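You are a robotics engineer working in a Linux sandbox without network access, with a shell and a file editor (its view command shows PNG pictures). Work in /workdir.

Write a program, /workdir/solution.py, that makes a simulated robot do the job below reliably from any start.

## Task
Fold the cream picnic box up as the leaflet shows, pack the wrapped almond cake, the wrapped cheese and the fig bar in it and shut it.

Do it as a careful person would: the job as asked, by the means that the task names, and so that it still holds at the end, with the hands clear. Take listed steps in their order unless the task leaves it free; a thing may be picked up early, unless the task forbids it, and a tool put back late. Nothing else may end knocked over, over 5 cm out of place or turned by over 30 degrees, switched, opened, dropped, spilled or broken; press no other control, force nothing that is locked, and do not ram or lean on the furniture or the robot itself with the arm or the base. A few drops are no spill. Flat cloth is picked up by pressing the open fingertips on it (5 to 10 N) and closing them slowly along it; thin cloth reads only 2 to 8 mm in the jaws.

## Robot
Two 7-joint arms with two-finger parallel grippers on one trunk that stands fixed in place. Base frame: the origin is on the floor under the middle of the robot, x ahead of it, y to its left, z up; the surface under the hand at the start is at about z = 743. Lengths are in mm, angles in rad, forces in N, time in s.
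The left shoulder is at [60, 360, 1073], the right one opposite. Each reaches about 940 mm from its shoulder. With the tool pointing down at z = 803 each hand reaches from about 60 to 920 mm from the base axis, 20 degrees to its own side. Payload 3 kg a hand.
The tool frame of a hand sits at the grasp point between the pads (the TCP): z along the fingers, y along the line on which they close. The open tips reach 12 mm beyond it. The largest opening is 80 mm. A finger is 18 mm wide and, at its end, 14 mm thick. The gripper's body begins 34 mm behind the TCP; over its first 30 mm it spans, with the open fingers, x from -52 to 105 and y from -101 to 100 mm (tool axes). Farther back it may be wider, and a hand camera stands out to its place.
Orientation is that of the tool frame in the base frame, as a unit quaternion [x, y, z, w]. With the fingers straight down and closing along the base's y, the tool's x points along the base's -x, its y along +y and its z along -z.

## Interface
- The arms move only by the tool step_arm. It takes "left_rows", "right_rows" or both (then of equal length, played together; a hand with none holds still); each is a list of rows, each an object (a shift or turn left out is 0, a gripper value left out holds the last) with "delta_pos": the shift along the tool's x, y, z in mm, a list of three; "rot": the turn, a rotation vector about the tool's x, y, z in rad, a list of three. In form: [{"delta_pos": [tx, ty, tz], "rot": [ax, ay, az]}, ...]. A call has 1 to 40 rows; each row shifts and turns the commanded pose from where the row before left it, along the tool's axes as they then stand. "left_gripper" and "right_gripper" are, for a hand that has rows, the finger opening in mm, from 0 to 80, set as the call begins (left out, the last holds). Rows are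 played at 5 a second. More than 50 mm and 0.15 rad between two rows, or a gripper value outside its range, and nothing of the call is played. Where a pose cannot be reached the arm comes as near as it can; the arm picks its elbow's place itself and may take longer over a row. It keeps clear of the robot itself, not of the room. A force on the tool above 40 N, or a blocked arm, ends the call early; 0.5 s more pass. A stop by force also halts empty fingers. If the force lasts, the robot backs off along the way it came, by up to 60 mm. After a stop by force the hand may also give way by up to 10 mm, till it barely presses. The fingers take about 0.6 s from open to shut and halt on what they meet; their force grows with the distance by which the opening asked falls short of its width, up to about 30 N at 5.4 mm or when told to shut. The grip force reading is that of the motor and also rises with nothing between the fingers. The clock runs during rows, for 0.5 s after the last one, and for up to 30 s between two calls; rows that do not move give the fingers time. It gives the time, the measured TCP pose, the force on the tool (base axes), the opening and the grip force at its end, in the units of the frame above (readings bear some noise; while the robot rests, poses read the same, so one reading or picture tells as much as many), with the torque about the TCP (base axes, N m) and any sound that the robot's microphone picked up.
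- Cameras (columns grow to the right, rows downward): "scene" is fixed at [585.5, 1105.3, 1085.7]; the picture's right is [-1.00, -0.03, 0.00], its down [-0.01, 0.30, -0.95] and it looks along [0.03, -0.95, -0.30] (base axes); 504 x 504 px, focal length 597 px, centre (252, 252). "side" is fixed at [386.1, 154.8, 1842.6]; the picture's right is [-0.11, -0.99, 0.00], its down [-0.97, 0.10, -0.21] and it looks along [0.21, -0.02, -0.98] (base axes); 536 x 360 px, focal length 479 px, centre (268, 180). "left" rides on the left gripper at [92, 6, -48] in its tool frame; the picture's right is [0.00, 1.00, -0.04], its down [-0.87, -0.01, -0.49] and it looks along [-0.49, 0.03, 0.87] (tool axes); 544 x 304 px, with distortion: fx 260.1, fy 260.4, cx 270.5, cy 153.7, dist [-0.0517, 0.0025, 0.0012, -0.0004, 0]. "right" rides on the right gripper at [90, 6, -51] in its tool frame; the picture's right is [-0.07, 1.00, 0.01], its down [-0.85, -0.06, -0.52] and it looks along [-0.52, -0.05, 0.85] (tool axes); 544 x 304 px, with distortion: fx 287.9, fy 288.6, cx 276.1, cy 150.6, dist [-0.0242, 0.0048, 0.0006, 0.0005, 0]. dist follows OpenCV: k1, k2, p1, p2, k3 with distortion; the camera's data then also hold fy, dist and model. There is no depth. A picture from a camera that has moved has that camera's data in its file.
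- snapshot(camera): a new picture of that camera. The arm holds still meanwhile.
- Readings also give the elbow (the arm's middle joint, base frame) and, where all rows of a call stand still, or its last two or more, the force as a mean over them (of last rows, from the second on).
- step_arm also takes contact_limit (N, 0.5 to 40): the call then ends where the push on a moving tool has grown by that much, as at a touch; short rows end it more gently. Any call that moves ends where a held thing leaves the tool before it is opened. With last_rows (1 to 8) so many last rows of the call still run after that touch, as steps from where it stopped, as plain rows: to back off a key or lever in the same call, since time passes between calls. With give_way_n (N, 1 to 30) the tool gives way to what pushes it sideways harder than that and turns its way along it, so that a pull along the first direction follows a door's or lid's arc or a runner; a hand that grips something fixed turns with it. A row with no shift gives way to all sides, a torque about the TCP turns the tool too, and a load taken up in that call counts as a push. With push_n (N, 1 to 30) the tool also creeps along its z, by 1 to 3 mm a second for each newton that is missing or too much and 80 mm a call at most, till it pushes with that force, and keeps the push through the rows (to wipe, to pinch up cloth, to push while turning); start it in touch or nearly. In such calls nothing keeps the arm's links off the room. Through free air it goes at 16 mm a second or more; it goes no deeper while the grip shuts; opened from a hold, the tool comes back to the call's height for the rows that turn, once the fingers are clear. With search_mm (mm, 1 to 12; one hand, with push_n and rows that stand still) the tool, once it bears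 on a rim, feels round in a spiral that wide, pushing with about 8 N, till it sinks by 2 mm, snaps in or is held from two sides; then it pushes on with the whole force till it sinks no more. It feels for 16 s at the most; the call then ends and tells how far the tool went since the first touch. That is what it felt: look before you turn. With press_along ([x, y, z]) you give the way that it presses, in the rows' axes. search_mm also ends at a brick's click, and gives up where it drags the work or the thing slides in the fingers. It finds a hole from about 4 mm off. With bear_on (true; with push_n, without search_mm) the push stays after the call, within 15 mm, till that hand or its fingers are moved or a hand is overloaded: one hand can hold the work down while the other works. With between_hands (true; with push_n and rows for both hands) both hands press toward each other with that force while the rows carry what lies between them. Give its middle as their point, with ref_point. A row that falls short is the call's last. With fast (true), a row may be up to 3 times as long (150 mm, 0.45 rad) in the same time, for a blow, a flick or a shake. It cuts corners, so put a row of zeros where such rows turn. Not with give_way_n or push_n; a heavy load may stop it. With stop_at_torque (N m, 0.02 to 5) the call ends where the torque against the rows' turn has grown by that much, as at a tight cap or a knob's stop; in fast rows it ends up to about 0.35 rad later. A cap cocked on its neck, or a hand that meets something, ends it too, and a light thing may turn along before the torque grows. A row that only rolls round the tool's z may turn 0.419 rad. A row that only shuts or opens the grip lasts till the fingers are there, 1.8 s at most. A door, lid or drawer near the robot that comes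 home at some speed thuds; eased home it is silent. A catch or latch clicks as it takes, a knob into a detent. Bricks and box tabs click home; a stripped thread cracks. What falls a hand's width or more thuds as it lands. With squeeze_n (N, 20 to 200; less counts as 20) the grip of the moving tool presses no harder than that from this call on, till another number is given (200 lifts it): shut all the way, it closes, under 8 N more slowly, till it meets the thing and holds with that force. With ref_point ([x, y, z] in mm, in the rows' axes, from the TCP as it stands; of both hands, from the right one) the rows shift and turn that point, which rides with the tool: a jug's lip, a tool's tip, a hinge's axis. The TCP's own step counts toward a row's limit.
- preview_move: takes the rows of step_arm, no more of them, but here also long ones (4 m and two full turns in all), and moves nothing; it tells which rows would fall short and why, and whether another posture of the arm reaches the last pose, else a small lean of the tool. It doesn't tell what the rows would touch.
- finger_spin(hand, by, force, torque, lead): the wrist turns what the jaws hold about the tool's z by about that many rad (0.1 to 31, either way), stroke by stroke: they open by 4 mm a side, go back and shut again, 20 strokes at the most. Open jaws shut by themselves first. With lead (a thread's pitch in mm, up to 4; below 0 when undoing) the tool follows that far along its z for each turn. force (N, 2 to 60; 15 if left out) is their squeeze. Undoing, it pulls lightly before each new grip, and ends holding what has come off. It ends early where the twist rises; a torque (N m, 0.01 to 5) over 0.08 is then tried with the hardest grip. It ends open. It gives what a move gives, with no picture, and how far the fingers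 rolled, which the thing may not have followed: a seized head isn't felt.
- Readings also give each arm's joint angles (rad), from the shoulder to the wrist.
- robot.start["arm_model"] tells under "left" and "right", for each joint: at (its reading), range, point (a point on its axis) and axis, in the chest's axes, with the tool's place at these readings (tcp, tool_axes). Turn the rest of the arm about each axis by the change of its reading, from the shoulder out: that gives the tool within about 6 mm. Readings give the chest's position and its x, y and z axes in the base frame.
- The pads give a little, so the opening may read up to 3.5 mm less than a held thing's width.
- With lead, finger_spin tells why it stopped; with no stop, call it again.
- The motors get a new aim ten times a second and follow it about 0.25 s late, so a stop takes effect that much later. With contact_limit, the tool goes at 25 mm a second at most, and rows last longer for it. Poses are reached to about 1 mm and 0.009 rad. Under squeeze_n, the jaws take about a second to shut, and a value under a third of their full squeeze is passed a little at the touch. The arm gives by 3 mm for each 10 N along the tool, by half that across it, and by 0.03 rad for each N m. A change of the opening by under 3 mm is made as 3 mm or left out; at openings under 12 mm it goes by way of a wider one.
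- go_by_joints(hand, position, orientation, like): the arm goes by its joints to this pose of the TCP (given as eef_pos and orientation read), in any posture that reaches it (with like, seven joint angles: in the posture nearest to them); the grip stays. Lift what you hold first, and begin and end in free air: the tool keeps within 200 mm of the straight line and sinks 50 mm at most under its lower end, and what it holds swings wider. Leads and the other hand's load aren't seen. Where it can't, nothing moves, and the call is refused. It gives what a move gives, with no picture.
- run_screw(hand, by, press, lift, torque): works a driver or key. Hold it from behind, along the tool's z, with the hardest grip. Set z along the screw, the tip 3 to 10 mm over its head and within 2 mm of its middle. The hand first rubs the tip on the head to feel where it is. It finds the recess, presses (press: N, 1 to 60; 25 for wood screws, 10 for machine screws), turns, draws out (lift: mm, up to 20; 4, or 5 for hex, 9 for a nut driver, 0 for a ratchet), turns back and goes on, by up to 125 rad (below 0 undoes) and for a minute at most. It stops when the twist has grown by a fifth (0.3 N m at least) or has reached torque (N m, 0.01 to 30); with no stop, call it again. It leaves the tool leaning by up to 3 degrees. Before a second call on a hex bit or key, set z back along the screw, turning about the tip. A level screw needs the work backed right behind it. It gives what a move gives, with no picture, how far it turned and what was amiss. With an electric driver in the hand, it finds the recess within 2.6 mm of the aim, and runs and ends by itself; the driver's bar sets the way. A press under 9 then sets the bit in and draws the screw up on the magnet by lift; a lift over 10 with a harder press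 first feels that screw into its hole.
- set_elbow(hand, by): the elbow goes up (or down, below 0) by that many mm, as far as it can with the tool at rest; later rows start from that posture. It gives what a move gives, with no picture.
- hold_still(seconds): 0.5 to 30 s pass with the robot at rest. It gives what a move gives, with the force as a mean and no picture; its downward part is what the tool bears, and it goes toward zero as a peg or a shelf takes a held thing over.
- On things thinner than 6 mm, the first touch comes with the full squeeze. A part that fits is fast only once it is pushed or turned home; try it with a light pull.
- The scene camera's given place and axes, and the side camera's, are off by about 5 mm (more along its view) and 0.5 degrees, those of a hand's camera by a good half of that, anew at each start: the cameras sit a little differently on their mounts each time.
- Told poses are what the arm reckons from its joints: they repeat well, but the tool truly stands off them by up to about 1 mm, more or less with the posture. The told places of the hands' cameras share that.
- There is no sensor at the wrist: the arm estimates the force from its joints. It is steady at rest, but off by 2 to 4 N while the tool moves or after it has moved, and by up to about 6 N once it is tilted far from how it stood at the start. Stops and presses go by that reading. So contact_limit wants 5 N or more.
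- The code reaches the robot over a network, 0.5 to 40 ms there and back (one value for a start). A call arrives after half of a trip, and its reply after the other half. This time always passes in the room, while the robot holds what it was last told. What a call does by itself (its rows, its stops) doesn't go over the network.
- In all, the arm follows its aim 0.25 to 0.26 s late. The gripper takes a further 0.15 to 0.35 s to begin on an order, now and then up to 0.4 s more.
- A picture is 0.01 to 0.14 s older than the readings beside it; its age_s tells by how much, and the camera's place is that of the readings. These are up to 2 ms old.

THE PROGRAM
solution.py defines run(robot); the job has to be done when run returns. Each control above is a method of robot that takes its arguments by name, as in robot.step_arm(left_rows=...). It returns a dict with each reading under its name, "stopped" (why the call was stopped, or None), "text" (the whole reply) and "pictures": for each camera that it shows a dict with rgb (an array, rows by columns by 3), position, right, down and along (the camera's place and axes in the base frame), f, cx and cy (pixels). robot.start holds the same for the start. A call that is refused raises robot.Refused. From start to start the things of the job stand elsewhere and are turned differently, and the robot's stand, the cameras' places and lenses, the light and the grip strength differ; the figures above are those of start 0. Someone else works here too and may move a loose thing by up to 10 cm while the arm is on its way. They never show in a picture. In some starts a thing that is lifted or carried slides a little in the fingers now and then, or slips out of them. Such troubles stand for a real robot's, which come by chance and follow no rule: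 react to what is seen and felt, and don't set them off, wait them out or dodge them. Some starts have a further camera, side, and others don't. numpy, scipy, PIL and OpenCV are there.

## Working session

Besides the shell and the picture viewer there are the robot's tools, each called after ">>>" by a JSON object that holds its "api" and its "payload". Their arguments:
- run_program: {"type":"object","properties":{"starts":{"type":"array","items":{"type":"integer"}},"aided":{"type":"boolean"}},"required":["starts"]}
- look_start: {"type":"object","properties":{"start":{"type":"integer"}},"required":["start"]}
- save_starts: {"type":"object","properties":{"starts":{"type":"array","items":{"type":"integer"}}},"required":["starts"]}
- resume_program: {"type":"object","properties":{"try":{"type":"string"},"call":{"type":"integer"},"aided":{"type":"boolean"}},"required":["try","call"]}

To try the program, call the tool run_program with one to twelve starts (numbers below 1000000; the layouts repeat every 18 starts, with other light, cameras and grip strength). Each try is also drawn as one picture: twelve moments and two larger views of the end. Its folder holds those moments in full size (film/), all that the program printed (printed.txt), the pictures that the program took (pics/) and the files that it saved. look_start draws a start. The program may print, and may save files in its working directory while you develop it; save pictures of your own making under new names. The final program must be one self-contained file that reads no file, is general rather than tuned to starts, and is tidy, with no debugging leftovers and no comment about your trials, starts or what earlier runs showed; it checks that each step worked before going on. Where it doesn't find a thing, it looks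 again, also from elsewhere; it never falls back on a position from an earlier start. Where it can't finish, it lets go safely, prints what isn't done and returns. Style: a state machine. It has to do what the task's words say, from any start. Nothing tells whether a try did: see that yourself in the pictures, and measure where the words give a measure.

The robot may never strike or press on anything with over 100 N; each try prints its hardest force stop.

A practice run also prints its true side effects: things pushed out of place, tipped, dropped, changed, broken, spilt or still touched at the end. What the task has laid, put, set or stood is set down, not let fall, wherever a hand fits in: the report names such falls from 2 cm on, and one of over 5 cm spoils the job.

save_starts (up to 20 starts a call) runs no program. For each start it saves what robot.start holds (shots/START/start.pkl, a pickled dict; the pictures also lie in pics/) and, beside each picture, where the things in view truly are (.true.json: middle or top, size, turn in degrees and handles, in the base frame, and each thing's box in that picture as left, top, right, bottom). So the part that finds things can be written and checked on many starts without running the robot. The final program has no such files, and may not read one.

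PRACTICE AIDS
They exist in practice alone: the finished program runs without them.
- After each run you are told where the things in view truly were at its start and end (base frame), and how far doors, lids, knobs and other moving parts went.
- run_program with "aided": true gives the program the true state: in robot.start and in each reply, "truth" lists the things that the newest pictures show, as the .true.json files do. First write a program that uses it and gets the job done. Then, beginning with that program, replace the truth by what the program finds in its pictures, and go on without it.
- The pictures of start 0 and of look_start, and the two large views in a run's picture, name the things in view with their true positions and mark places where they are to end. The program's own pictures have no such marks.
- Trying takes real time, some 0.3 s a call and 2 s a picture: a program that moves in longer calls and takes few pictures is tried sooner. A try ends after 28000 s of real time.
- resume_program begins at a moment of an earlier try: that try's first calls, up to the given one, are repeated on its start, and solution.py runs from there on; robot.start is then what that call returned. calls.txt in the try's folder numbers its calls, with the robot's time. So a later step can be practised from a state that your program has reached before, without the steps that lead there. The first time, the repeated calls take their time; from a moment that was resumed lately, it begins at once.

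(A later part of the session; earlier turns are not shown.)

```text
truly, at the end (base frame, mm): cream picnic box middle [582.0, 145.0, 746.0], turned 33.0 degrees; wrapped almond cake middle [538.0, 153.0, 758.0], turned 123.0 degrees; wrapped cheese middle [598.0, 192.0, 757.0], turned 123.0 degrees; fig bar middle [627.0, 116.0, 756.0], turned 33.0 degrees; cream picnic box wall top middle [636.0, 62.0, 798.0], turned to 80.1 degrees (shut 90.0, open 0.0); cream picnic box front wall middle [638.0, 59.0, 772.0], turned to 89.5 degrees (shut 90.0, open 0.0); cream picnic box inner wall middle [634.0, 65.0, 773.0], turned to 99.0 degrees (shut 90.0, open 0.0); cream picnic box right front ear middle [693.0, 99.0, 772.0], turned to 89.6 degrees (shut 90.0, open 0.0); cream picnic box lid flap middle [631.0, 69.0, 773.0], turned to 86.5 degrees (shut 90.0, open 0.0); cream picnic box back wall middle [527.0, 231.0, 772.0], turned to 87.6 degrees (shut 90.0, open 0.0); cream picnic box left front ear middle [579.0, 26.0, 772.0], turned to 89.6 degrees (shut 90.0, open 0.0); cream picnic box right back ear middle [586.0, 264.0, 772.0], turned to 89.7 degrees (shut 90.0, open 0.0); cream picnic box lid middle [579.0, 151.0, 796.0], turned to 93.2 degrees (shut 90.0, open 0.0); cream picnic box right lid wing middle [658.0, 198.0, 775.0], turned to 90.5 degrees (shut 90.0, open 0.0); cream picnic box right side middle [664.0, 197.0, 772.0], turned to 89.4 degrees (shut 90.0, open 0.0); cream picnic box left lid wing middle [503.0, 98.0, 775.0], turned to 89.8 degrees (shut 90.0, open 0.0)
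truly, parts that move: cream picnic box left back ear turns from 90 (shut) to 0 (open) degrees: 0 at the start, 0 to 158.2 on the way, 89.7 at the end; cream picnic box left side turns from 90 (shut) to 0 (open) degrees: 0 at the start, 0 to 133.7 on the way, 89.4 at the end; cream picnic box back wall turns from 90 (shut) to 0 (open) degrees: -0 at the start, -1 to 90.5 on the way, 87.6 at the end; cream picnic box left lid wing turns from 90 (shut) to 0 (open) degrees: 0 at the start, 0 to 156.2 on the way, 89.8 at the end; cream picnic box lid turns from 90 (shut) to 0 (open) degrees: 0 at the start, -5.5 to 93.2 on the way, 93.2 at the end; cream picnic box right back ear turns from 90 (shut) to 0 (open) degrees: 0 at the start, -0.3 to 163.3 on the way, 89.7 at the end; cream picnic box left front ear turns from 90 (shut) to 0 (open) degrees: -0 at the start, -0.2 to 125.5 on the way, 89.6 at the end; cream picnic box right side turns from 90 (shut) to 0 (open) degrees: 0 at the start, 0 to 134.4 on the way, 89.4 at the end

start 7212: the program ran to its end; ended at 854 s after 535 calls; force stops 0; side effects: none; picture: runs/082_start7212/film.png
truly, at the start (base frame, mm): cream picnic box middle [651.0, 251.0, 745.0], turned 10.0 degrees; wrapped almond cake middle [603.0, -173.0, 765.0], turned -34.0 degrees; cream picnic box inside top [651.0, 253.0, 747.0], turned 10.0 degrees; wrapped cheese middle [654.0, -97.0, 763.0], turned -88.0 degrees; fig bar middle [735.0, -69.0, 764.0], turned 129.0 degrees; cream picnic box left side middle [531.0, 231.0, 745.0], turned to 0.0 degrees (shut 90.0, open 0.0); cream picnic box left back ear middle [510.0, 356.0, 745.0], turned to 0.0 degrees (shut 90.0, open 0.0); cream picnic box back wall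 middle [630.0, 377.0, 745.0], turned to -0.0 degrees (shut 90.0, open 0.0); cream picnic box left front ear middle [552.0, 105.0, 745.0], turned to -0.0 degrees (shut 90.0, open 0.0); cream picnic box left lid wing middle [498.0, 482.0, 745.0], turned to 0.0 degrees (shut 90.0, open 0.0); picnic serving board middle [671.0, -119.0, 749.0], turned 133.0 degrees; cream picnic box front wall middle [672.0, 126.0, 745.0], turned to -0.0 degrees (shut 90.0, open 0.0); cream picnic box lid middle [610.0, 497.0, 745.0], turned to 0.0 degrees (shut 90.0, open 0.0); cream picnic box wall top middle [677.0, 97.0, 745.0], turned to -0.0 degrees (shut 90.0, open 0.0); cream picnic box right side middle [772.0, 272.0, 745.0], turned to 0.0 degrees (shut 90.0, open 0.0); cream picnic box right back ear middle [750.0, 397.0, 745.0], turned to 0.0 degrees (shut 90.0, open 0.0)
truly, at the end (base frame, mm): cream picnic box middle [576.0, 147.0, 745.0], turned 32.0 degrees; wrapped almond cake middle [530.0, 156.0, 757.0], turned 123.0 degrees; cream picnic box inside top [575.0, 149.0, 747.0], turned 32.0 degrees; wrapped cheese middle [592.0, 194.0, 755.0], turned -57.0 degrees; fig bar middle [620.0, 118.0, 756.0], turned -147.0 degrees; cream picnic box wall top middle [629.0, 64.0, 797.0], turned to 78.9 degrees (shut 90.0, open 0.0); cream picnic box back wall middle [521.0, 234.0, 771.0], turned to 87.6 degrees (shut 90.0, open 0.0); cream picnic box front wall middle [631.0, 61.0, 771.0], turned to 89.6 degrees (shut 90.0, open 0.0); cream picnic box inner wall middle [627.0, 67.0, 772.0], turned to 100.1 degrees (shut 90.0, open 0.0); cream picnic box lid flap middle [625.0, 71.0, 773.0], turned to 86.8 degrees (shut 90.0, open 0.0); cream picnic box left front ear middle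 [572.0, 28.0, 771.0], turned to 89.6 degrees (shut 90.0, open 0.0); cream picnic box left back ear middle [466.0, 194.0, 771.0], turned to 89.8 degrees (shut 90.0, open 0.0); cream picnic box right back ear middle [581.0, 267.0, 771.0], turned to 89.8 degrees (shut 90.0, open 0.0); cream picnic box right front ear middle [686.0, 100.0, 771.0], turned to 89.6 degrees (shut 90.0, open 0.0); picnic serving board middle [671.0, -119.0, 749.0], turned 133.0 degrees; cream picnic box lid middle [573.0, 153.0, 795.0], turned to 93.0 degrees (shut 90.0, open 0.0)
truly, parts that move: cream picnic box left side turns from 90 (shut) to 0 (open) degrees: 0 at the start, 0 to 133.8 on the way, 89.3 at the end; cream picnic box left back ear turns from 90 (shut) to 0 (open) degrees: 0 at the start, 0 to 158.8 on the way, 89.8 at the end; cream picnic box back wall turns from 90 (shut) to 0 (open) degrees: -0 at the start, -1.2 to 90.5 on the way, 87.6 at the end; cream picnic box left front ear turns from 90 (shut) to 0 (open) degrees: -0 at the start, -0.3 to 126.1 on the way, 89.6 at the end; cream picnic box left lid wing turns from 90 (shut) to 0 (open) degrees: 0 at the start, 0 to 155.4 on the way, 89.4 at the end; cream picnic box front wall turns from 90 (shut) to 0 (open) degrees: -0 at the start, -0 to 90.6 on the way, 89.6 at the end; cream picnic box lid turns from 90 (shut) to 0 (open) degrees: 0 at the start, -5.3 to 93 on the way, 93 at the end; cream picnic box wall top turns from 90 (shut) to 0 (open) degrees: -0 at the start, -0 to 97.4 on the way, 78.9 at the end

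start 7213: the program ran to its end; ended at 930 s after 589 calls; force stops 0; side effects: none; picture: runs/082_start7213/film.png
truly, at the start (base frame, mm): cream picnic box middle [675.0, 243.0, 738.0], turned 18.0 degrees; wrapped almond cake middle [669.0, -98.0, 759.0], turned -37.0 degrees; cream picnic box inside top [675.0, 244.0, 740.0], turned 18.0 degrees; wrapped cheese middle [644.0, -168.0, 757.0], turned 147.0 degrees; fig bar middle [592.0, -243.0, 757.0], turned -28.0 degrees; picnic serving board middle [650.0, -179.0, 743.0], turned -32.0 degrees; cream picnic box left side middle [559.0, 206.0, 738.0], turned to 0.0 degrees (shut 90.0, open 0.0); cream picnic box left back ear middle [521.0, 327.0, 738.0], turned to 0.0 degrees (shut 90.0, open 0.0); cream picnic box back wall middle [637.0, 364.0, 738.0], turned to -0.0 degrees (shut 90.0, open 0.0); cream picnic box left front ear middle [597.0, 84.0, 738.0], turned to -0.0 degrees (shut 90.0, open 0.0); cream picnic box front wall middle [714.0, 121.0, 738.0], turned to -0.0 degrees (shut 90.0, open 0.0); cream picnic box wall top middle [722.0, 94.0, 738.0], turned to -0.0 degrees (shut 90.0, open 0.0); cream picnic box right side middle [792.0, 279.0, 738.0], turned to 0.0 degrees (shut 90.0, open 0.0); cream picnic box inner wall middle [731.0, 67.0, 738.0], turned to 0.0 degrees (shut 90.0, open 0.0); cream picnic box right back ear middle [753.0, 400.0, 738.0], turned to 0.0 degrees (shut 90.0, open 0.0); cream picnic box right front ear middle [830.0, 158.0, 738.0], turned to -0.0 degrees (shut 90.0, open 0.0)
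truly, at the end (base frame, mm): cream picnic box middle [575.0, 147.0, 738.0], turned 33.0 degrees; wrapped almond cake middle [529.0, 155.0, 750.0], turned 122.0 degrees; wrapped cheese middle [590.0, 194.0, 749.0], turned -57.0 degrees; fig bar middle [620.0, 119.0, 748.0], turned 33.0 degrees; cream picnic box wall top middle [628.0, 64.0, 790.0], turned to 80.4 degrees (shut 90.0, open 0.0); cream picnic box front wall middle [630.0, 61.0, 764.0], turned to 89.5 degrees (shut 90.0, open 0.0); cream picnic box inner wall middle [626.0, 67.0, 766.0], turned to 98.7 degrees (shut 90.0, open 0.0); cream picnic box lid flap middle [624.0, 71.0, 767.0], turned to 86.9 degrees (shut 90.0, open 0.0); cream picnic box left front ear middle [571.0, 27.0, 764.0], turned to 89.6 degrees (shut 90.0, open 0.0); cream picnic box back wall middle [519.0, 233.0, 764.0], turned to 87.6 degrees (shut 90.0, open 0.0); cream picnic box left back ear middle [464.0, 193.0, 764.0], turned to 89.7 degrees (shut 90.0, open 0.0); cream picnic box right front ear middle [685.0, 100.0, 764.0], turned to 89.6 degrees (shut 90.0, open 0.0); cream picnic box right back ear middle [579.0, 266.0, 764.0], turned to 89.5 degrees (shut 90.0, open 0.0); cream picnic box lid middle [571.0, 153.0, 789.0], turned to 92.8 degrees (shut 90.0, open 0.0); picnic serving board middle [650.0, -179.0, 743.0], turned -32.0 degrees; cream picnic box left lid wing middle [495.0, 100.0, 769.0], turned to 90.5 degrees (shut 90.0, open 0.0)
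truly, parts that move: cream picnic box left side turns from 90 (shut) to 0 (open) degrees: 0 at the start, 0 to 133.8 on the way, 89.3 at the end; cream picnic box left back ear turns from 90 (shut) to 0 (open) degrees: 0 at the start, 0 to 160.2 on the way, 89.7 at the end; cream picnic box back wall turns from 90 (shut) to 0 (open) degrees: -0 at the start, -1.3 to 90.5 on the way, 87.6 at the end; cream picnic box left front ear turns from 90 (shut) to 0 (open) degrees: -0 at the start, -0.2 to 123.3 on the way, 89.6 at the end; cream picnic box front wall turns from 90 (shut) to 0 (open) degrees: -0 at the start, -0.8 to 91.6 on the way, 89.5 at the end; cream picnic box wall top turns from 90 (shut) to 0 (open) degrees: -0 at the start, -0 to 98.2 on the way, 80.4 at the end; cream picnic box right side turns from 90 (shut) to 0 (open) degrees: 0 at the start, 0 to 134.2 on the way, 89.3 at the end; cream picnic box inner wall turns from 90 (shut) to 0 (open) degrees: 0 at the start, 0 to 109.3 on the way, 98.7 at the end
crease_sides: the card has slipped from between the hands
The cheese has been moved.

start 7214: the program ran to its end; ended at 832 s after 529 calls; force stops 0; side effects: none; picture: runs/082_start7214/film.png
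truly, at the start (base frame, mm): cream picnic box middle [536.0, 297.0, 741.0], turned 13.0 degrees; wrapped almond cake middle [739.0, -172.0, 761.0], turned -89.0 degrees; cream picnic box inside top [536.0, 299.0, 742.0], turned 13.0 degrees; wrapped cheese middle [652.0, -138.0, 760.0], turned -37.0 degrees; fig bar middle [570.0, -145.0, 758.0], turned -53.0 degrees; picnic serving board middle [644.0, -157.0, 745.0], turned -92.0 degrees; cream picnic box right side middle [655.0, 325.0, 741.0], turned to 0.0 degrees (shut 90.0, open 0.0); cream picnic box inner wall middle [578.0, 118.0, 741.0], turned to 0.0 degrees (shut 90.0, open 0.0); cream picnic box back wall middle [507.0, 421.0, 741.0], turned to -0.0 degrees (shut 90.0, open 0.0); cream picnic box right back ear middle [626.0, 449.0, 741.0], turned to 0.0 degrees (shut 90.0, open 0.0); cream picnic box wall top middle [571.0, 145.0, 741.0], turned to -0.0 degrees (shut 90.0, open 0.0); cream picnic box front wall middle [565.0, 173.0, 741.0], turned to -0.0 degrees (shut 90.0, open 0.0); cream picnic box left side middle [417.0, 270.0, 741.0], turned to 0.0 degrees (shut 90.0, open 0.0); cream picnic box right front ear middle [684.0, 201.0, 741.0], turned to -0.0 degrees (shut 90.0, open 0.0); picnic box leaflet middle [856.0, 258.0, 872.0], turned -96.0 degrees; cream picnic box left back ear middle [388.0, 393.0, 741.0], turned to 0.0 degrees (shut 90.0, open 0.0)
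truly, at the end (base frame, mm): cream picnic box middle [578.0, 145.0, 741.0], turned 32.0 degrees; wrapped almond cake middle [533.0, 153.0, 753.0], turned -58.0 degrees; cream picnic box inside top [577.0, 147.0, 742.0], turned 32.0 degrees; wrapped cheese middle [594.0, 192.0, 752.0], turned 122.0 degrees; fig bar middle [623.0, 115.0, 750.0], turned 32.0 degrees; cream picnic box wall top middle [630.0, 62.0, 792.0], turned to 80.8 degrees (shut 90.0, open 0.0); cream picnic box front wall middle [632.0, 59.0, 767.0], turned to 89.5 degrees (shut 90.0, open 0.0); cream picnic box inner wall middle [628.0, 65.0, 768.0], turned to 98.3 degrees (shut 90.0, open 0.0); cream picnic box lid flap middle [626.0, 69.0, 770.0], turned to 87.0 degrees (shut 90.0, open 0.0); cream picnic box back wall middle [524.0, 232.0, 767.0], turned to 87.5 degrees (shut 90.0, open 0.0); cream picnic box right front ear middle [687.0, 97.0, 767.0], turned to 89.6 degrees (shut 90.0, open 0.0); cream picnic box right back ear middle [584.0, 265.0, 767.0], turned to 89.5 degrees (shut 90.0, open 0.0); cream picnic box left front ear middle [573.0, 26.0, 767.0], turned to 89.6 degrees (shut 90.0, open 0.0); cream picnic box left back ear middle [468.0, 193.0, 767.0], turned to 89.7 degrees (shut 90.0, open 0.0); cream picnic box lid middle [574.0, 151.0, 791.0], turned to 92.7 degrees (shut 90.0, open 0.0); picnic serving board middle [644.0, -157.0, 745.0], turned -92.0 degrees
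truly, parts that move: cream picnic box right side turns from 90 (shut) to 0 (open) degrees: 0 at the start, 0 to 134.4 on the way, 89.3 at the end; cream picnic box inner wall turns from 90 (shut) to 0 (open) degrees: 0 at the start, 0 to 110.8 on the way, 98.3 at the end; cream picnic box back wall turns from 90 (shut) to 0 (open) degrees: -0 at the start, -1.2 to 90.6 on the way, 87.5 at the end; cream picnic box right back ear turns from 90 (shut) to 0 (open) degrees: 0 at the start, -0.3 to 160.7 on the way, 89.5 at the end; cream picnic box wall top turns from 90 (shut) to 0 (open) degrees: -0 at the start, -0 to 97.2 on the way, 80.8 at the end; cream picnic box front wall turns from 90 (shut) to 0 (open) degrees: -0 at the start, -0 to 90.5 on the way, 89.5 at the end; cream picnic box left side turns from 90 (shut) to 0 (open) degrees: 0 at the start, 0 to 134 on the way, 89.3 at the end; cream picnic box right front ear turns from 90 (shut) to 0 (open) degrees: -0 at the start, -0.3 to 131.5 on the way, 89.6 at the end

start 7215: the program ran to its end; ended at 832 s after 527 calls; force stops 0; side effects: none; picture: runs/082_start7215/film.png
truly, at the start (base frame, mm): cream picnic box middle [526.0, 209.0, 742.0], turned 16.0 degrees; wrapped almond cake middle [539.0, -115.0, 761.0], turned -19.0 degrees; cream picnic box inside top [525.0, 210.0, 743.0], turned 16.0 degrees; wrapped cheese middle [628.0, -108.0, 759.0], turned 72.0 degrees; fig bar middle [705.0, -109.0, 759.0], turned 117.0 degrees; cream picnic box left side middle [408.0, 175.0, 742.0], turned to 0.0 degrees (shut 90.0, open 0.0); cream picnic box back wall middle [491.0, 331.0, 742.0], turned to -0.0 degrees (shut 90.0, open 0.0); picnic serving board middle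 [625.0, -125.0, 745.0], turned 83.0 degrees; cream picnic box left back ear middle [373.0, 297.0, 742.0], turned to 0.0 degrees (shut 90.0, open 0.0); cream picnic box right side middle [643.0, 242.0, 742.0], turned to 0.0 degrees (shut 90.0, open 0.0); cream picnic box front wall middle [561.0, 86.0, 742.0], turned to -0.0 degrees (shut 90.0, open 0.0); cream picnic box right back ear middle [608.0, 364.0, 742.0], turned to 0.0 degrees (shut 90.0, open 0.0); cream picnic box left front ear middle [444.0, 52.0, 742.0], turned to -0.0 degrees (shut 90.0, open 0.0); cream picnic box lid middle [457.0, 448.0, 742.0], turned to 0.0 degrees (shut 90.0, open 0.0); cream picnic box left lid wing middle [348.0, 420.0, 742.0], turned to 0.0 degrees (shut 90.0, open 0.0); cream picnic box wall top middle [569.0, 59.0, 742.0], turned to -0.0 degrees (shut 90.0, open 0.0)
truly, at the end (base frame, mm): cream picnic box middle [578.0, 148.0, 742.0], turned 32.0 degrees; wrapped almond cake middle [531.0, 156.0, 754.0], turned 122.0 degrees; cream picnic box inside top [577.0, 150.0, 743.0], turned 32.0 degrees; wrapped cheese middle [593.0, 194.0, 752.0], turned 122.0 degrees; fig bar middle [621.0, 118.0, 751.0], turned 32.0 degrees; cream picnic box wall top middle [630.0, 65.0, 793.0], turned to 79.1 degrees (shut 90.0, open 0.0); cream picnic box front wall middle [632.0, 62.0, 767.0], turned to 89.5 degrees (shut 90.0, open 0.0); cream picnic box inner wall middle [628.0, 68.0, 769.0], turned to 99.9 degrees (shut 90.0, open 0.0); cream picnic box lid flap middle [625.0, 72.0, 769.0], turned to 86.6 degrees (shut 90.0, open 0.0); cream picnic box back wall middle [523.0, 235.0, 767.0], turned to 87.6 degrees (shut 90.0, open 0.0); cream picnic box right front ear middle [687.0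, 100.0, 767.0], turned to 89.6 degrees (shut 90.0, open 0.0); cream picnic box left front ear middle [573.0, 29.0, 767.0], turned to 89.6 degrees (shut 90.0, open 0.0); cream picnic box left back ear middle [468.0, 195.0, 767.0], turned to 89.7 degrees (shut 90.0, open 0.0); cream picnic box right back ear middle [584.0, 268.0, 767.0], turned to 89.7 degrees (shut 90.0, open 0.0); picnic serving board middle [625.0, -125.0, 745.0], turned 83.0 degrees; cream picnic box lid middle [574.0, 154.0, 791.0], turned to 93.1 degrees (shut 90.0, open 0.0)
truly, parts that move: cream picnic box left side turns from 90 (shut) to 0 (open) degrees: 0 at the start, 0 to 133.8 on the way, 89.4 at the end; cream picnic box back wall turns from 90 (shut) to 0 (open) degrees: -0 at the start, -1.2 to 90.5 on the way, 87.6 at the end; cream picnic box left back ear turns from 90 (shut) to 0 (open) degrees: 0 at the start, 0 to 159.4 on the way, 89.7 at the end; cream picnic box right side turns from 90 (shut) to 0 (open) degrees: 0 at the start, 0 to 134.1 on the way, 89.4 at the end; cream picnic box front wall turns from 90 (shut) to 0 (open) degrees: -0 at the start, -0.9 to 90.6 on the way, 89.5 at the end; cream picnic box right back ear turns from 90 (shut) to 0 (open) degrees: 0 at the start, 0 to 162.7 on the way, 89.7 at the end; cream picnic box left front ear turns from 90 (shut) to 0 (open) degrees: -0 at the start, -0.3 to 124.5 on the way, 89.6 at the end; cream picnic box lid turns from 90 (shut) to 0 (open) degrees: 0 at the start, -5.5 to 93.1 on the way, 93.1 at the end

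start 7216: the program ran to its end; ended at 902 s after 601 calls; force stops 0; side effects: none; picture: runs/082_start7216/film.png
truly, at the start (base frame, mm): cream picnic box middle [630.0, 238.0, 744.0], turned -27.0 degrees; wrapped almond cake middle [569.0, -249.0, 764.0], turned -129.0 degrees; cream picnic box inside top [630.0, 240.0, 745.0], turned -27.0 degrees; wrapped cheese middle [597.0, -168.0, 762.0], turned -15.0 degrees; fig bar middle [611.0, -111.0, 762.0], turned 174.0 degrees; picnic serving board middle [597.0, -168.0, 748.0], turned 165.0 degrees; cream picnic box left side middle [520.0, 293.0, 744.0], turned to 0.0 degrees (shut 90.0, open 0.0); cream picnic box left front ear middle [464.0, 179.0, 744.0], turned to -0.0 degrees (shut 90.0, open 0.0); cream picnic box front wall middle [573.0, 124.0, 744.0], turned to -0.0 degrees (shut 90.0, open 0.0); cream picnic box wall top middle [560.0, 98.0, 744.0], turned to -0.0 degrees (shut 90.0, open 0.0); cream picnic box left back ear middle [577.0, 406.0, 744.0], turned to 0.0 degrees (shut 90.0, open 0.0); cream picnic box inner wall middle [547.0, 73.0, 744.0], turned to 0.0 degrees (shut 90.0, open 0.0); cream picnic box back wall middle [687.0, 352.0, 744.0], turned to -0.0 degrees (shut 90.0, open 0.0); cream picnic box right side middle [739.0, 183.0, 744.0], turned to 0.0 degrees (shut 90.0, open 0.0); cream picnic box right front ear middle [682.0, 69.0, 744.0], turned to -0.0 degrees (shut 90.0, open 0.0); cream picnic box right back ear middle [795.0, 297.0, 744.0], turned to 0.0 degrees (shut 90.0, open 0.0)
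truly, at the end (base frame, mm): cream picnic box middle [576.0, 148.0, 744.0], turned 32.0 degrees; wrapped almond cake middle [533.0, 152.0, 756.0], turned -58.0 degrees; cream picnic box inside top [575.0, 150.0, 745.0], turned 32.0 degrees; wrapped cheese middle [592.0, 194.0, 754.0], turned 122.0 degrees; fig bar middle [621.0, 118.0, 753.0], turned -148.0 degrees; cream picnic box wall top middle [628.0, 64.0, 795.0], turned to 80.6 degrees (shut 90.0, open 0.0); cream picnic box back wall middle [522.0, 235.0, 769.0], turned to 87.5 degrees (shut 90.0, open 0.0); cream picnic box front wall middle [630.0, 62.0, 769.0], turned to 89.5 degrees (shut 90.0, open 0.0); cream picnic box left back ear middle [466.0, 195.0, 770.0], turned to 89.6 degrees (shut 90.0, open 0.0); cream picnic box inner wall middle [626.0, 68.0, 771.0], turned to 98.5 degrees (shut 90.0, open 0.0); cream picnic box lid flap middle [624.0, 72.0, 772.0], turned to 86.8 degrees (shut 90.0, open 0.0); cream picnic box left front ear middle [571.0, 29.0, 770.0], turned to 89.6 degrees (shut 90.0, open 0.0); cream picnic box right back ear middle [582.0, 268.0, 770.0], turned to 89.4 degrees (shut 90.0, open 0.0); cream picnic box right front ear middle [686.0, 100.0, 770.0], turned to 89.6 degrees (shut 90.0, open 0.0); cream picnic box lid middle [572.0, 154.0, 794.0], turned to 92.9 degrees (shut 90.0, open 0.0); picnic serving board middle [597.0, -168.0, 748.0], turned 165.0 degrees
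truly, parts that move: cream picnic box left side turns from 90 (shut) to 0 (open) degrees: 0 at the start, 0 to 134.4 on the way, 89.3 at the end; cream picnic box left front ear turns from 90 (shut) to 0 (open) degrees: -0 at the start, -0.3 to 129.8 on the way, 89.6 at the end; cream picnic box front wall turns from 90 (shut) to 0 (open) degrees: -0 at the start, -0 to 90.9 on the way, 89.5 at the end; cream picnic box wall top turns from 90 (shut) to 0 (open) degrees: -0 at the start, -0 to 98.1 on the way, 80.6 at the end; cream picnic box left back ear turns from 90 (shut) to 0 (open) degrees: 0 at the start, -0.3 to 158.6 on the way, 89.6 at the end; cream picnic box inner wall turns from 90 (shut) to 0 (open) degrees: 0 at the start, 0 to 109.6 on the way, 98.5 at the end; cream picnic box back wall turns from 90 (shut) to 0 (open) degrees: -0 at the start, -1.1 to 90.5 on the way, 87.5 at the end; cream picnic box right side turns from 90 (shut) to 0 (open) degrees: 0 at the start, 0 to 134 on the way, 89.3 at the end

start 7217: the program ran to its end; ended at 870 s after 557 calls; force stops 0; side effects: none; picture: runs/082_start7217/film.png
truly, at the start (base frame, mm): cream picnic box middle [499.0, 102.0, 745.0], turned 29.0 degrees; wrapped almond cake middle [771.0, -287.0, 766.0], turned 87.0 degrees; cream picnic box inside top [498.0, 103.0, 747.0], turned 29.0 degrees; wrapped cheese middle [701.0, -257.0, 764.0], turned 98.0 degrees; fig bar middle [628.0, -272.0, 764.0], turned 82.0 degrees; cream picnic box right side middle [606.0, 161.0, 745.0], turned to 0.0 degrees (shut 90.0, open 0.0); picnic box leaflet middle [855.0, 137.0, 876.0], turned -88.0 degrees; cream picnic box right front ear middle [668.0, 50.0, 745.0],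 turned to -0.0 degrees (shut 90.0, open 0.0); picnic serving board middle [689.0, -265.0, 749.0], turned -102.0 degrees; cream picnic box right back ear middle [544.0, 272.0, 745.0], turned to 0.0 degrees (shut 90.0, open 0.0); cream picnic box front wall middle [561.0, -9.0, 745.0], turned to -0.0 degrees (shut 90.0, open 0.0); cream picnic box wall top middle [575.0, -35.0, 745.0], turned to -0.0 degrees (shut 90.0, open 0.0); cream picnic box inner wall middle [589.0, -59.0, 745.0], turned to 0.0 degrees (shut 90.0, open 0.0); cream picnic box back wall middle [437.0, 213.0, 745.0], turned to -0.0 degrees (shut 90.0, open 0.0); cream picnic box left side middle [392.0, 42.0, 745.0], turned to 0.0 degrees (shut 90.0, open 0.0); cream picnic box left front ear middle [455.0, -69.0, 745.0], turned to -0.0 degrees (shut 90.0, open 0.0)
truly, at the end (base frame, mm): cream picnic box middle [573.0, 148.0, 745.0], turned 32.0 degrees; wrapped almond cake middle [527.0, 156.0, 757.0], turned 122.0 degrees; wrapped cheese middle [589.0, 194.0, 755.0], turned 122.0 degrees; fig bar middle [616.0, 119.0, 755.0], turned 32.0 degrees; cream picnic box wall top middle [625.0, 64.0, 797.0], turned to 78.9 degrees (shut 90.0, open 0.0); cream picnic box front wall middle [627.0, 61.0, 771.0], turned to 89.6 degrees (shut 90.0, open 0.0); cream picnic box inner wall middle [623.0, 67.0, 772.0], turned to 100.1 degrees (shut 90.0, open 0.0); cream picnic box back wall middle [519.0, 235.0, 771.0], turned to 87.6 degrees (shut 90.0, open 0.0); cream picnic box lid flap middle [620.0, 71.0, 773.0], turned to 86.7 degrees (shut 90.0, open 0.0); cream picnic box left front ear middle [567.0, 29.0, 771.0], turned to 89.6 degrees (shut 90.0, open 0.0); cream picnic box right front ear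 middle [682.0, 100.0, 771.0], turned to 89.6 degrees (shut 90.0, open 0.0); cream picnic box left back ear middle [463.0, 195.0, 771.0], turned to 89.6 degrees (shut 90.0, open 0.0); cream picnic box lid middle [569.0, 154.0, 795.0], turned to 93.1 degrees (shut 90.0, open 0.0); picnic box leaflet middle [855.0, 137.0, 876.0], turned -88.0 degrees; cream picnic box right lid wing middle [649.0, 199.0, 775.0], turned to 91.3 degrees (shut 90.0, open 0.0); cream picnic box left lid wing middle [492.0, 102.0, 775.0], turned to 89.4 degrees (shut 90.0, open 0.0)
truly, parts that move: cream picnic box right side turns from 90 (shut) to 0 (open) degrees: 0 at the start, 0 to 134.7 on the way, 89.4 at the end; cream picnic box right front ear turns from 90 (shut) to 0 (open) degrees: -0 at the start, -0.6 to 133.2 on the way, 89.6 at the end; cream picnic box right back ear turns from 90 (shut) to 0 (open) degrees: 0 at the start, -0.6 to 161.1 on the way, 89.5 at the end; cream picnic box front wall turns from 90 (shut) to 0 (open) degrees: -0 at the start, -0.3 to 91.7 on the way, 89.6 at the end; cream picnic box wall top turns from 90 (shut) to 0 (open) degrees: -0 at the start, -0 to 97.7 on the way, 78.9 at the end; cream picnic box inner wall turns from 90 (shut) to 0 (open) degrees: 0 at the start, 0 to 115.8 on the way, 100.1 at the end; cream picnic box back wall turns from 90 (shut) to 0 (open) degrees: -0 at the start, -1.2 to 90.5 on the way, 87.6 at the end; cream picnic box left side turns from 90 (shut) to 0 (open) degrees: 0 at the start, 0 to 132.7 on the way, 89.4 at the end
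```

```bash
cd /workdir && for s in 7206 7209 7210 7213; do echo "== $s"; ls runs/082_start$s; cat runs/082_start$s/printed.txt; done; sed -n 330,760p solution.py
```

```text
== 7206
calls.txt
film
film.png
pics
printed.txt
solution.py
== 7209
calls.txt
film
film.png
pics
printed.txt
solution.py
shut_lid: out of reach, approached as far as the arm can: row 26 (row 26: the arm would meet the other arm; short by 10.0 mm and 0.0 rad
== 7210
calls.txt
film
film.png
pics
printed.txt
solution.py
The fig bar has slipped.
== 7213
calls.txt
film
film.png
pics
printed.txt
solution.py
crease_sides: the card has slipped from between the hands
The cheese has been moved.
            doubts += [5, 5, 8, 0.5, 0.5, 0.5] if camera == SCENE else [3, 3, 4, 0.3, 0.3, 0.3]
        doubts = np.array(doubts, float)
        state = np.concatenate([np.zeros(4 + len(loose))] + [mounts[camera] for camera in cameras])

        def residuals(guess):
            self.frame = Frame(frame.origin + guess[:3], frame.yaw + guess[3], frame.pitch)
            self.values.update({name: values.get(name, 0) + change for name, change in zip(loose, guess[4:])})
            mounts.update(zip(cameras, guess[4 + len(loose):].reshape(-1, 6)))
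            misses = np.nan_to_num(np.concatenate([o.misses(self.frame, self.values) for o in self.outlines]))
            return np.concatenate([0.7 * misses / (1 + (misses / slack) ** 2) ** 0.4, guess / doubts])

        for reach in reaches:
            slack = reach / 3
            self.outlines = [Silhouette(view, model, self.frame, self.values, ignored) for view in views]
            for outline in self.outlines:
                outline.search(self.frame, self.values, reach)
            state = least_squares(residuals, state, method="lm", x_scale=np.minimum(doubts, 3), ftol=1e-4).x
            residuals(state)

    def agreement(self):
        """The share of the outline that lies where the fit puts it."""
        hits = np.concatenate([abs(o.misses(self.frame, self.values)) < 1.6 for o in self.outlines])
        return hits.sum() / max(len(hits), 8)


def likeliest(views, frame, folds, panel, guesses):
    """The guess at some crease angles with which a panel's edges lie best on lines in the pictures, and the box
    covers most that is card."""
    _, crease, outward, _ = PANELS[panel]
    edges = {}
    for name in carried_by(panel):
        points, directions = along_outline(PANELS[name][3], 4)
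        moving = (points - crease) @ outward[:2] > 6
        edges[name] = np.array([at_height(p[moving], CARD / 2) for p in (points, points + directions)])
    likenesses = []
    for view in views:
        mask = view.cover(BOX, frame, folds)
        require(0 < mask.mean() < 1, "the box is out of sight")
        card, table = (np.median(view.warmth[part]) for part in (mask > 0, cv2.dilate(mask, np.ones((41, 41))) > mask))
        likenesses.append(np.clip((view.warmth - table) / max(card - table, 0.05), 0.2, 0.8) - 0.5)

    def score(guess):
        trial, total = {**folds, **guess}, 0
        here, ahead = frame.world(np.hstack([folded(name, points, trial) for name, points in edges.items()]))
        for view, likeness in zip(views, likenesses):
            pixels = view.project(here)
            normals = unit_normals(view.project(ahead) - pixels)
            across = pixels + np.multiply.outer(sweep(-3, 3, 1), normals)
            slope = sum(lookup(view.slopes[i], across) * normals[:, i] for i in (0, 1))
            total += np.minimum(abs(np.nan_to_num(slope)), 0.1).sum()
            total += 0.013 * np.sum(view.cover(BOX, frame, trial) * likeness)
        return total

    return max(guesses, key=score)


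# ---------------------------------------------------------------- the foods

FIG_BAR, CAKE, CHEESE = "fig bar", "almond cake", "cheese"
USUAL_SIZE = {FIG_BAR: (101, 32.5, 17), CAKE: (86, 50.5, 20.5), CHEESE: (68, 42, 18)}
LEAST_GRIP = {FIG_BAR: 0.5, CAKE: 0.9, CHEESE: 1.0}
BOARD = 10                                  # the serving board's thickness
GRIP_HEIGHT = 7                             # of the fingertips over a food's underside


def card_cast(views, frame):
    """The colour cast of the camera that took these views of the flat blank."""
    pixels = np.vstack([view.rgb[view.cover(BOX, frame, {}) > 0] for view in views])
    colour = np.median(pixels, 0) / (1, 0.92, 0.78)
    return colour / colour.mean()


def wrapper_likeness(name, view, casts):
    """From 0 to 1: how much each pixel's colour is that of the food's purple, orange or yellow wrapper."""
    red, green, blue = np.moveaxis(cv2.blur(view.rgb, (3, 3)) / casts[view.camera] + 6, -1, 0)
    if name == FIG_BAR:
        return np.interp(np.log(np.minimum(red, blue) / green), (0.04, 0.16), (0, 1))
    hue = (green - blue) / np.maximum(red - blue, 1)
    band = (0.15, 0.3, 0.57, 0.66) if name == CAKE else (0.58, 0.68, 1.1, 1.3)
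    return np.interp(np.log(red / blue), (0.45, 0.8), (0, 1)) * np.interp(hue, band, (0, 1, 1, 0))


def spot_food(name, views, casts, table):
    """The frame of the patch that looks most like the food when seen from above, and a score up to 1."""
    cell, (length, width, height) = 4, USUAL_SIZE[name]
    ground = np.stack(np.broadcast_arrays(*np.ogrid[200:1000:cell, -620:620:cell], table + BOARD + height / 2), -1)
    layers = np.array([lookup(wrapper_likeness(name, view, casts), view.project(ground)) for view in views])
    likeness = np.nansum(layers, 0) / np.maximum(np.isfinite(layers).sum(0), 1)
    offsets = np.stack(np.broadcast_arrays(*np.ogrid[-84:85:cell, -84:85:cell], 0), -1)
    best = (-1, None)
    for yaw in range(0, 180, 10):
        beyond = np.max(abs(offsets @ rot(Z, yaw))[..., :2] - (length / 2, width / 2), -1)
        patch, ring = beyond < 0, (beyond > 10) & (beyond < 24)
        scores = cv2.filter2D(likeness, -1, patch / patch.sum() - 2 * ring / ring.sum())
        if scores.max() > best[0]:
            best = (scores.max(), Frame(ground.reshape(-1, 3)[scores.argmax()] - Z * height / 2, yaw))
    return best[::-1]


class Food:
    """A wrapped food: its frame (on its underside) and size as some views show them, and where to grip it."""
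    COLOURS = {FIG_BAR: ((RED + BLUE) / 2, GREEN), CAKE: (RED, GREEN), CHEESE: (GREEN, BLUE)}

    def __init__(self, name, views, casts, table):
        length, width, height = USUAL_SIZE[name]
        outline = np.array([(-1, -1), (1, -1), (1, 1), (-1, 1)]) * (length / 2, width / 2)
        self.model = Model({name: outline}, height, stretched, 5, *self.COLOURS[name], lettered=True)
        self.name, self.casts, self.views, self.offset = name, casts, [], 0
        frame, score = spot_food(name, views, casts, table)
        self.frame = Frame(frame.origin, wrap(frame.yaw, 35, 180))
        self.found = score > 0.2 and self.refit(*views) > 0.4

    def refit(self, *views):
        """Take further views into account; gives their agreement."""
        self.views += views
        sighting = Sighting(self.views, self.model, self.frame, {}, DIMENSIONS, height_doubt=8, reaches=(16, 10, 6, 4))
        self.frame, self.stretch = sighting.frame, sighting.values
        self.length, self.width, _ = stretched(self.name, USUAL_SIZE[self.name], self.stretch)
        return sighting.agreement()

    def likeness(self, view, frame):
        """Up to 1: how much more of the wrapper's colour a view has inside the outline in this frame than round it."""
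        inside = view.cover(self.model, frame, self.stretch)
        ring = cv2.dilate(inside, np.ones((41, 41))) - cv2.dilate(inside, np.ones((9, 9)))
        weights = inside / (inside.sum() + 1) - ring / (ring.sum() + 1)
        return np.sum(wrapper_likeness(self.name, view, self.casts) * weights)

    def half_size(self):
        """Half the length and width, on the large side: an edge that a neighbour hides makes a food look small."""
        return np.maximum((self.length + 2, self.width + 2), USUAL_SIZE[self.name][:2]) / 2

    def loose_gap(self):
        return 2 * self.half_size()[1] + 9

    def distance(self, points):
        return np.max(abs(self.frame.local(points)[:, :2]) - self.half_size(), 1).min()

    def choose_grip(self, neighbours):
        """Shift the grip along the food if its neighbours are in the way; gives the room left round the fingertips."""
        def room(offset):
            across = [side * (self.half_size()[1] + y) for y in (5, 20) for side in (1, -1)]
            tips = [(offset + x, y, 0) for x in (-9, 0, 9) for y in across]
            return min([5] + [other.distance(self.frame.world(tips)) for other in neighbours])

        self.offset = max((0, 5, -5, 10, -10), key=room)
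        return room(self.offset)

    def grip(self, height, frame=None):
        """The pose with the fingers across the food, the tips that high over its underside."""
        return (frame or self.frame).pose((self.offset, 0, height))

    def held(self, pose):
        """The food's frame in a hand at this pose."""
        position, axes = pose
        origin = position + axes @ (self.offset, 0, TIP[2] + GRIP_HEIGHT)
        return Frame(origin, np.degrees(np.arctan2(axes[1, 0], axes[0, 0])))


# ---------------------------------------------------------------- the arms

class Arms:
    """The two hands, moved along lists of TCP poses (position, axes)."""
    MIDDLE_YAW = {LEFT: -65, RIGHT: 105}        # each wrist turns half a circle either way from here

    def __init__(self, robot):
        self.robot, self.reading, self.clicks = robot, dict(robot.start), 0
        self.home = {hand: self.pose(hand) for hand in HANDS}
        self.aim = dict(self.home)
        self.pinching = set()

    def call(self, control, **arguments):
        try:
            reply = getattr(self.robot, control)(**arguments)
        except self.robot.Refused as refusal:
            self.aim = {hand: self.pose(hand) for hand in HANDS}
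            raise Setback(f"the robot refused: {refusal}")
        self.reading.update(reply)
        self.clicks += sum(line.count("click") for line in re.findall("heard:.*", reply["text"]))
        return reply

    def pose(self, hand):
        axes = Rotation.from_quat(self.reading[hand + "_orientation"]).as_matrix()
        return np.array(self.reading[hand + "_eef_pos"], float), axes

    def point(self, hand, tool_point=TIP):
        position, axes = self.pose(hand)
        return position + axes @ tool_point

    def gap(self, hand):
        return self.reading[hand + "_finger_gap"]

    def grip_force(self, hand):
        return self.reading[hand + "_gripper_force"]

    def lag(self, hand):
        """How far the hand has stayed above its aim."""
        return self.pose(hand)[0][2] - self.aim[hand][0][2]

    def shifted(self, hand, shift):
        position, axes = self.aim[hand]
        return position + shift, axes

    def coordinates(self, hand, pose):
        """A pose as position, lean and yaw: blended in these, the wrist never winds past its stops."""
        turn = pose[1] @ DOWN
        quaternion = Rotation.from_matrix(turn).as_quat()
        yaw = wrap(2 * np.degrees(np.arctan2(*quaternion[2:])), self.MIDDLE_YAW[hand])
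        return np.array([*pose[0], *np.degrees(rotvec(turn @ rot(Z, -yaw))[:2]), yaw])

    def plan(self, paths, step, turn):
        """The hands' poses row by row, at most step and turn apart."""
        rows, here = [], np.array([self.coordinates(hand, self.aim[hand]) for hand in paths])
        for index in range(max(map(len, paths.values()))):
            there = np.array([self.coordinates(hand, path[min(index, len(path) - 1)]) for hand, path in paths.items()])
            change = there - here
            length = max(*np.linalg.norm(change[:, :3], axis=1) / step,
                         *(np.linalg.norm(change[:, 3:5], axis=1) + abs(change[:, 5])) / turn)
            for row in np.linspace(here, there, int(length) + 2)[1:]:
                rows.append({hand: (c[:3], rot((*c[3:5], 0), 1) @ rot(Z, c[5]) @ DOWN) for hand, c in zip(paths, row)})
            here = there
        return rows

    def move(self, paths, step=40, turn=8, gap=None, free=False):
        """Play {hand: poses}. A stop is a setback, and so is a pose out of reach or card that slips from a pinch.

        A free move ends clear of everything: it may fall short, and the aim, which drifts, is reckoned anew there."""
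        rows, bridge, jaws = self.plan(paths, step, turn), [], {}
        if gap is not None:
            jaws = {hand + "_gripper": float(np.clip(gap, 0, 80)) for hand in paths}
            self.pinching -= set(paths)
        while rows:
            batch = {hand + "_rows": [self.row_to(hand, row[hand]) for row in rows[:40]] for hand in paths}
            reply = self.call("step_arm", **batch, **jaws)
            stopped = reply.get("stopped")
            short = re.search(r"out of reach.*?row (\d+).*?short by ([\d.]+) mm and ([\d.]+) rad", reply["text"])
            played = 40
            if stopped or short:
                self.aim.update({hand: self.pose(hand) for hand in (HANDS if stopped else paths)})
            if stopped:
                require("held thing left" in stopped, stopped)
                played = int(re.search(r"row (\d+)|$", stopped)[1] or 40)
            elif short:
                require(free or (float(short[2]) <= 8 and float(short[3]) <= 0.06), short[0])
                played = int(short[1])
            require(all(map(self.holds_card, self.pinching)), "the card has slipped out of the fingers")
            rows = rows[max(played, len(bridge), 1):]
            if rows:
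                bridge = self.plan({hand: [rows[0][hand]] for hand in paths}, step, turn)
                rows = bridge + rows[1:]
        if free:
            self.aim.update({hand: (self.pose(hand)[0], self.aim[hand][1]) for hand in paths})

    def row_to(self, hand, pose):
        position, axes = self.aim[hand]
        self.aim[hand] = pose
        return {"delta_pos": ((pose[0] - position) @ axes).tolist(), "rot": rotvec(axes.T @ pose[1]).tolist()}

    def go(self, hand, *poses, **options):
        self.move({hand: poses}, **options)

    def grip(self, hand, gap):
        self.go(hand, self.aim[hand], gap=gap)

    def holds_card(self, hand):
        return 1 < self.gap(hand) < 14

    def pinch(self, hand):
        self.grip(hand, 0)
        require(self.holds_card(hand), f"the {hand} hand has missed the card")
        self.pinching.add(hand)

    def unwind(self, hand):
        """Bring an arm whose upper arm has twisted round back to the plain posture, the elbow up."""
        if abs(self.reading[hand + "_joint angles"][2]) < 0.5:
            return
        position, axes = self.aim[hand]
        bearing = np.arctan2(*(position[:2] - SHOULDER[hand])[::-1])
        twist = bearing - np.radians(self.coordinates(hand, self.aim[hand])[5])
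        mirror = 1 if hand == RIGHT else -1
        with suppress(Setback):
            self.call("go_by_joints", hand=hand, like=[mirror * bearing, 0.5, 0, 1.9, 0, 0.9, mirror * twist],
                      position=position.tolist(), orientation=Rotation.from_matrix(axes).as_quat().tolist())

    def set_elbow(self, hand, height):
        with suppress(Setback):
            self.call("set_elbow", hand=hand, by=float(height - self.reading[hand + "_elbow"][2]))

    def withdraw(self, hand, back, up=0):
        """Draw the hand back along its fingers, then raise it."""
        away = -back * self.aim[hand][1][:, 2]
        self.go(hand, self.shifted(hand, away), self.shifted(hand, away + up * Z), step=20, free=True)

    def part(self, distance):
        """Raise the hands just enough not to scrape the table, and move them away from each other."""
        way = (self.point(LEFT) - self.point(RIGHT)) * (1, 1, 0)
        way *= distance / np.linalg.norm(way)
        self.move({hand: [self.shifted(hand, 4 * Z), self.shifted(hand, 6 * Z + sign * way)]
                   for hand, sign in zip(HANDS, (1, -1))}, step=4, free=True)

    def touch_down(self, *hands):
        """Lower these hands in small steps until each stays behind its aim, resting on what is under it."""
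        free_lag = {hand: self.lag(hand) for hand in hands}
        for _ in range(12):
            self.move({hand: [self.shifted(hand, -1.5 * Z)] for hand in hands})
            hands = [hand for hand in hands if self.lag(hand) - free_lag[hand] < 2]
            if not hands:
                return
        raise Setback("the table is not where it seemed")

    def wait(self, seconds):
        self.call("hold_still", seconds=seconds)


Stance = namedtuple("Stance", "x z lean up push bear finger swivel roll", defaults=(0,) * 7)
# Two opposite panels, the left hand's first: their crease and depth, the moment that folds them (N mm), how far the
# arms give across them (mm/N), the angle to push them to, and the angle that they must keep after springing back.
Pair = namedtuple("Pair", "panels crease depth moment give top enough")
SIDES = Pair(("far side", "near side"), SIDE_X, SIDE_DEPTH, 270, 0.527, 131, 68)
WINGS = Pair(("far wing", "near wing"), WING_X, WING_DEPTH, 220, 0.38, 153, 82)


class Squeeze:
    """Both open hands, mirrored, with the flanks of their fingers on the outer edges of two opposite panels.

    A stance places the contact at (x, z), up above the fingertips, on the finger at that y (0: on both). The hand
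    leans outward, swivels about the vertical and rolls about x. It pushes inward and bears down with the given
    forces by aiming past the contact as far as the arm gives. A dict gives each hand a stance of its own."""
    SIGN = {LEFT: 1, RIGHT: -1}

    def __init__(self, arms, frame, pair, table_level):
        self.arms, self.frame, self.pair, self.table_level = arms, frame, pair, table_level
        self.give = np.array([[pair.give, 0, 0.12], [0, 0, 0], [0.13, 0, 0.45]])
        self.edge = pair.crease + pair.depth - 0.5
        self.rest = {}

    def pose(self, hand, stance, frame=None):
        s, stance = self.SIGN[hand], stance[hand] if isinstance(stance, dict) else stance
        point = (s * stance.x, stance.finger, stance.z + self.table_level[hand])
        turn = rot(Z, s * stance.swivel) @ rot(Y, s * stance.lean) @ rot(X, stance.roll)
        contact = (s * FINGER_HALF, stance.finger, TIP[2] - stance.up)
        return (frame or self.frame).pose(point - self.give @ (s * stance.push, 0, stance.bear), turn, contact)

    def go(self, *stances, **options):
        self.arms.move({hand: [self.pose(hand, stance) for stance in stances] for hand in HANDS}, **options)

    def carry(self, stance, frames):
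        self.arms.move({hand: [self.pose(hand, stance, f) for f in frames] for hand in HANDS}, step=10, turn=2.5)
        self.frame = frames[-1]

    def contact(self, hand, up=0):
        return self.frame.local(self.arms.point(hand, (self.SIGN[hand] * FINGER_HALF, 0, TIP[2] - up)))

    def check_hold(self, stance):
        """With nothing between them, the hands close in to their aims."""
        span = self.contact(LEFT, stance.up)[0] - self.contact(RIGHT, stance.up)[0]
        require(span > 2 * stance.x - 1.2 * self.pair.give * stance.push, "the card has slipped from between the hands")

    def outside(self, angle, reach):
        """(x, z) on the outer face of a panel folded by angle, that far from its crease."""
        return (self.pair.crease + reach * cosd(angle) + CARD / 2 * sind(angle),
                CARD / 2 + reach * sind(angle) - CARD / 2 * cosd(angle))

    def buckling(self, angle, lean, moment, most):
        """The stance that pushes a panel's edge toward its crease hard enough to bend it."""
        x, z = self.outside(angle, self.pair.depth)
        return Stance(x, z, min(lean, 0), 12, min(most, moment / (z - CARD / 2) + 5 * cosd(angle)), 5 * sind(angle))

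    def ease(self, first, last):
        """Let the new creases set, then follow the panels as they spring back; gives the last stance."""
        stances = [Stance(*self.outside(angle, self.pair.depth), 0, 12, 2) for angle in sweep(first, last, 3)]
        self.arms.wait(3)
        self.go(*stances)
        return stances[-1]

    def pushing(self, angle, share=1.0, clear=(0, 0)):
        """The stances that push creased panels on: by their edges, and past upright with the tips on their faces.

        The edges lie high on the fingers, so a panel that runs ahead waits at upright for the other. From there on the
        tips also press toward the creases, so that the table keeps the box from sliding. A panel that is folded far
        enough is only backed up at its foot. With clear, the hands stand that far outward and upward."""
        _, crease, depth, moment, _, _, enough = self.pair
        stances, alone = {}, max(self.rest.values()) >= enough
        up = min(17 if alone else depth - 21, self.outside(min(self.rest.values()), depth)[1] - 4)
        for hand, rest in self.rest.items():
            fold = max(angle, rest + 10)
            load = share * min(1, (fold - rest) / 25)
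            if rest >= enough:
                push = np.interp(angle, (60, 90), (0, 6))
                stance = Stance(crease + CARD / 2, max(5.5, depth - 43), push=share * push)
            elif fold < 90:
                push = (moment / depth + 2 * cosd(fold)) / sind(fold)
                stance = Stance(*self.outside(fold, depth), 0, up, load * push, load * 2)
            else:
                across, along = load * moment / (depth - up), load * np.interp(fold, (90, 100), (2, 2 if alone else 6))
                stance = Stance(*self.outside(fold, depth - up), np.clip(0.8 * (fold - 93), 0, 20), 0,
                                across * sind(fold) + along * cosd(fold), along * sind(fold) - across * cosd(fold))
            stances[hand] = stance._replace(x=stance.x + clear[0], z=stance.z + clear[1])
        return stances

    def hover(self, folds):
        """Bring the hands over the table beside the two creased panels."""
        self.rest = {hand: folds[panel] for hand, panel in zip(HANDS, self.pair.panels)}
        stances = [self.pushing(0, clear=(26, height)) for height in (130, 60)]
        for hand in HANDS:
            self.arms.go(hand, *[self.pose(hand, stance) for stance in stances], gap=70, free=True)

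    def nip(self, frames):
        """Take the panels lightly between the hands, and carry them along these frames."""
        self.go(self.pushing(0, clear=(26, -4)), step=10, free=True)
        self.go(self.pushing(0, clear=(6, -4)), self.pushing(0), step=3)
        self.carry(self.pushing(0), frames)

    def overfold(self, end):
        """Push the panels over, let the creases set, and ease back to end."""
        top = self.pair.top
        self.go(*[self.pushing(a) for a in (*sweep(min(self.rest.values()) + 10, 89, 3), 90, 90, 90, 90)])
        self.go(*[self.pushing(a) for a in sweep(92, top, 3)])
        self.arms.wait(4)
        self.go(*[self.pushing(a, max(0, 1 - (top - a) / 35)) for a in sweep(top, end, 8)])


# ---------------------------------------------------------------- the job

TRAY_PLACE = (500, 305, 3)      # (x, y, yaw) at which both arms reach all round the tray
LID_PLACE = (575, 150, 32)      # the same for the lid
SLOTS = {CAKE: (-34, 32, 90), CHEESE: (38, 32, 90), FIG_BAR: (22, -47, 0)}     # (x, y, yaw) in the tray
BACK_EARS = {"far back ear": 170, "near back ear": 157}         # the angles to push them to
FRONT_EARS = {"near front ear": 125, "far front ear": 125}
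RIM_TURN = rot(Z, 180)          # the right hand across the front wall, its camera away from the robot
FRONT_TURN = rot(X, 30) @ rot(Z, 90)        # the right hand along the front wall, leaning away from the lid
LOCKED = {"front": 90, "top": 81, "inner": 98}
```

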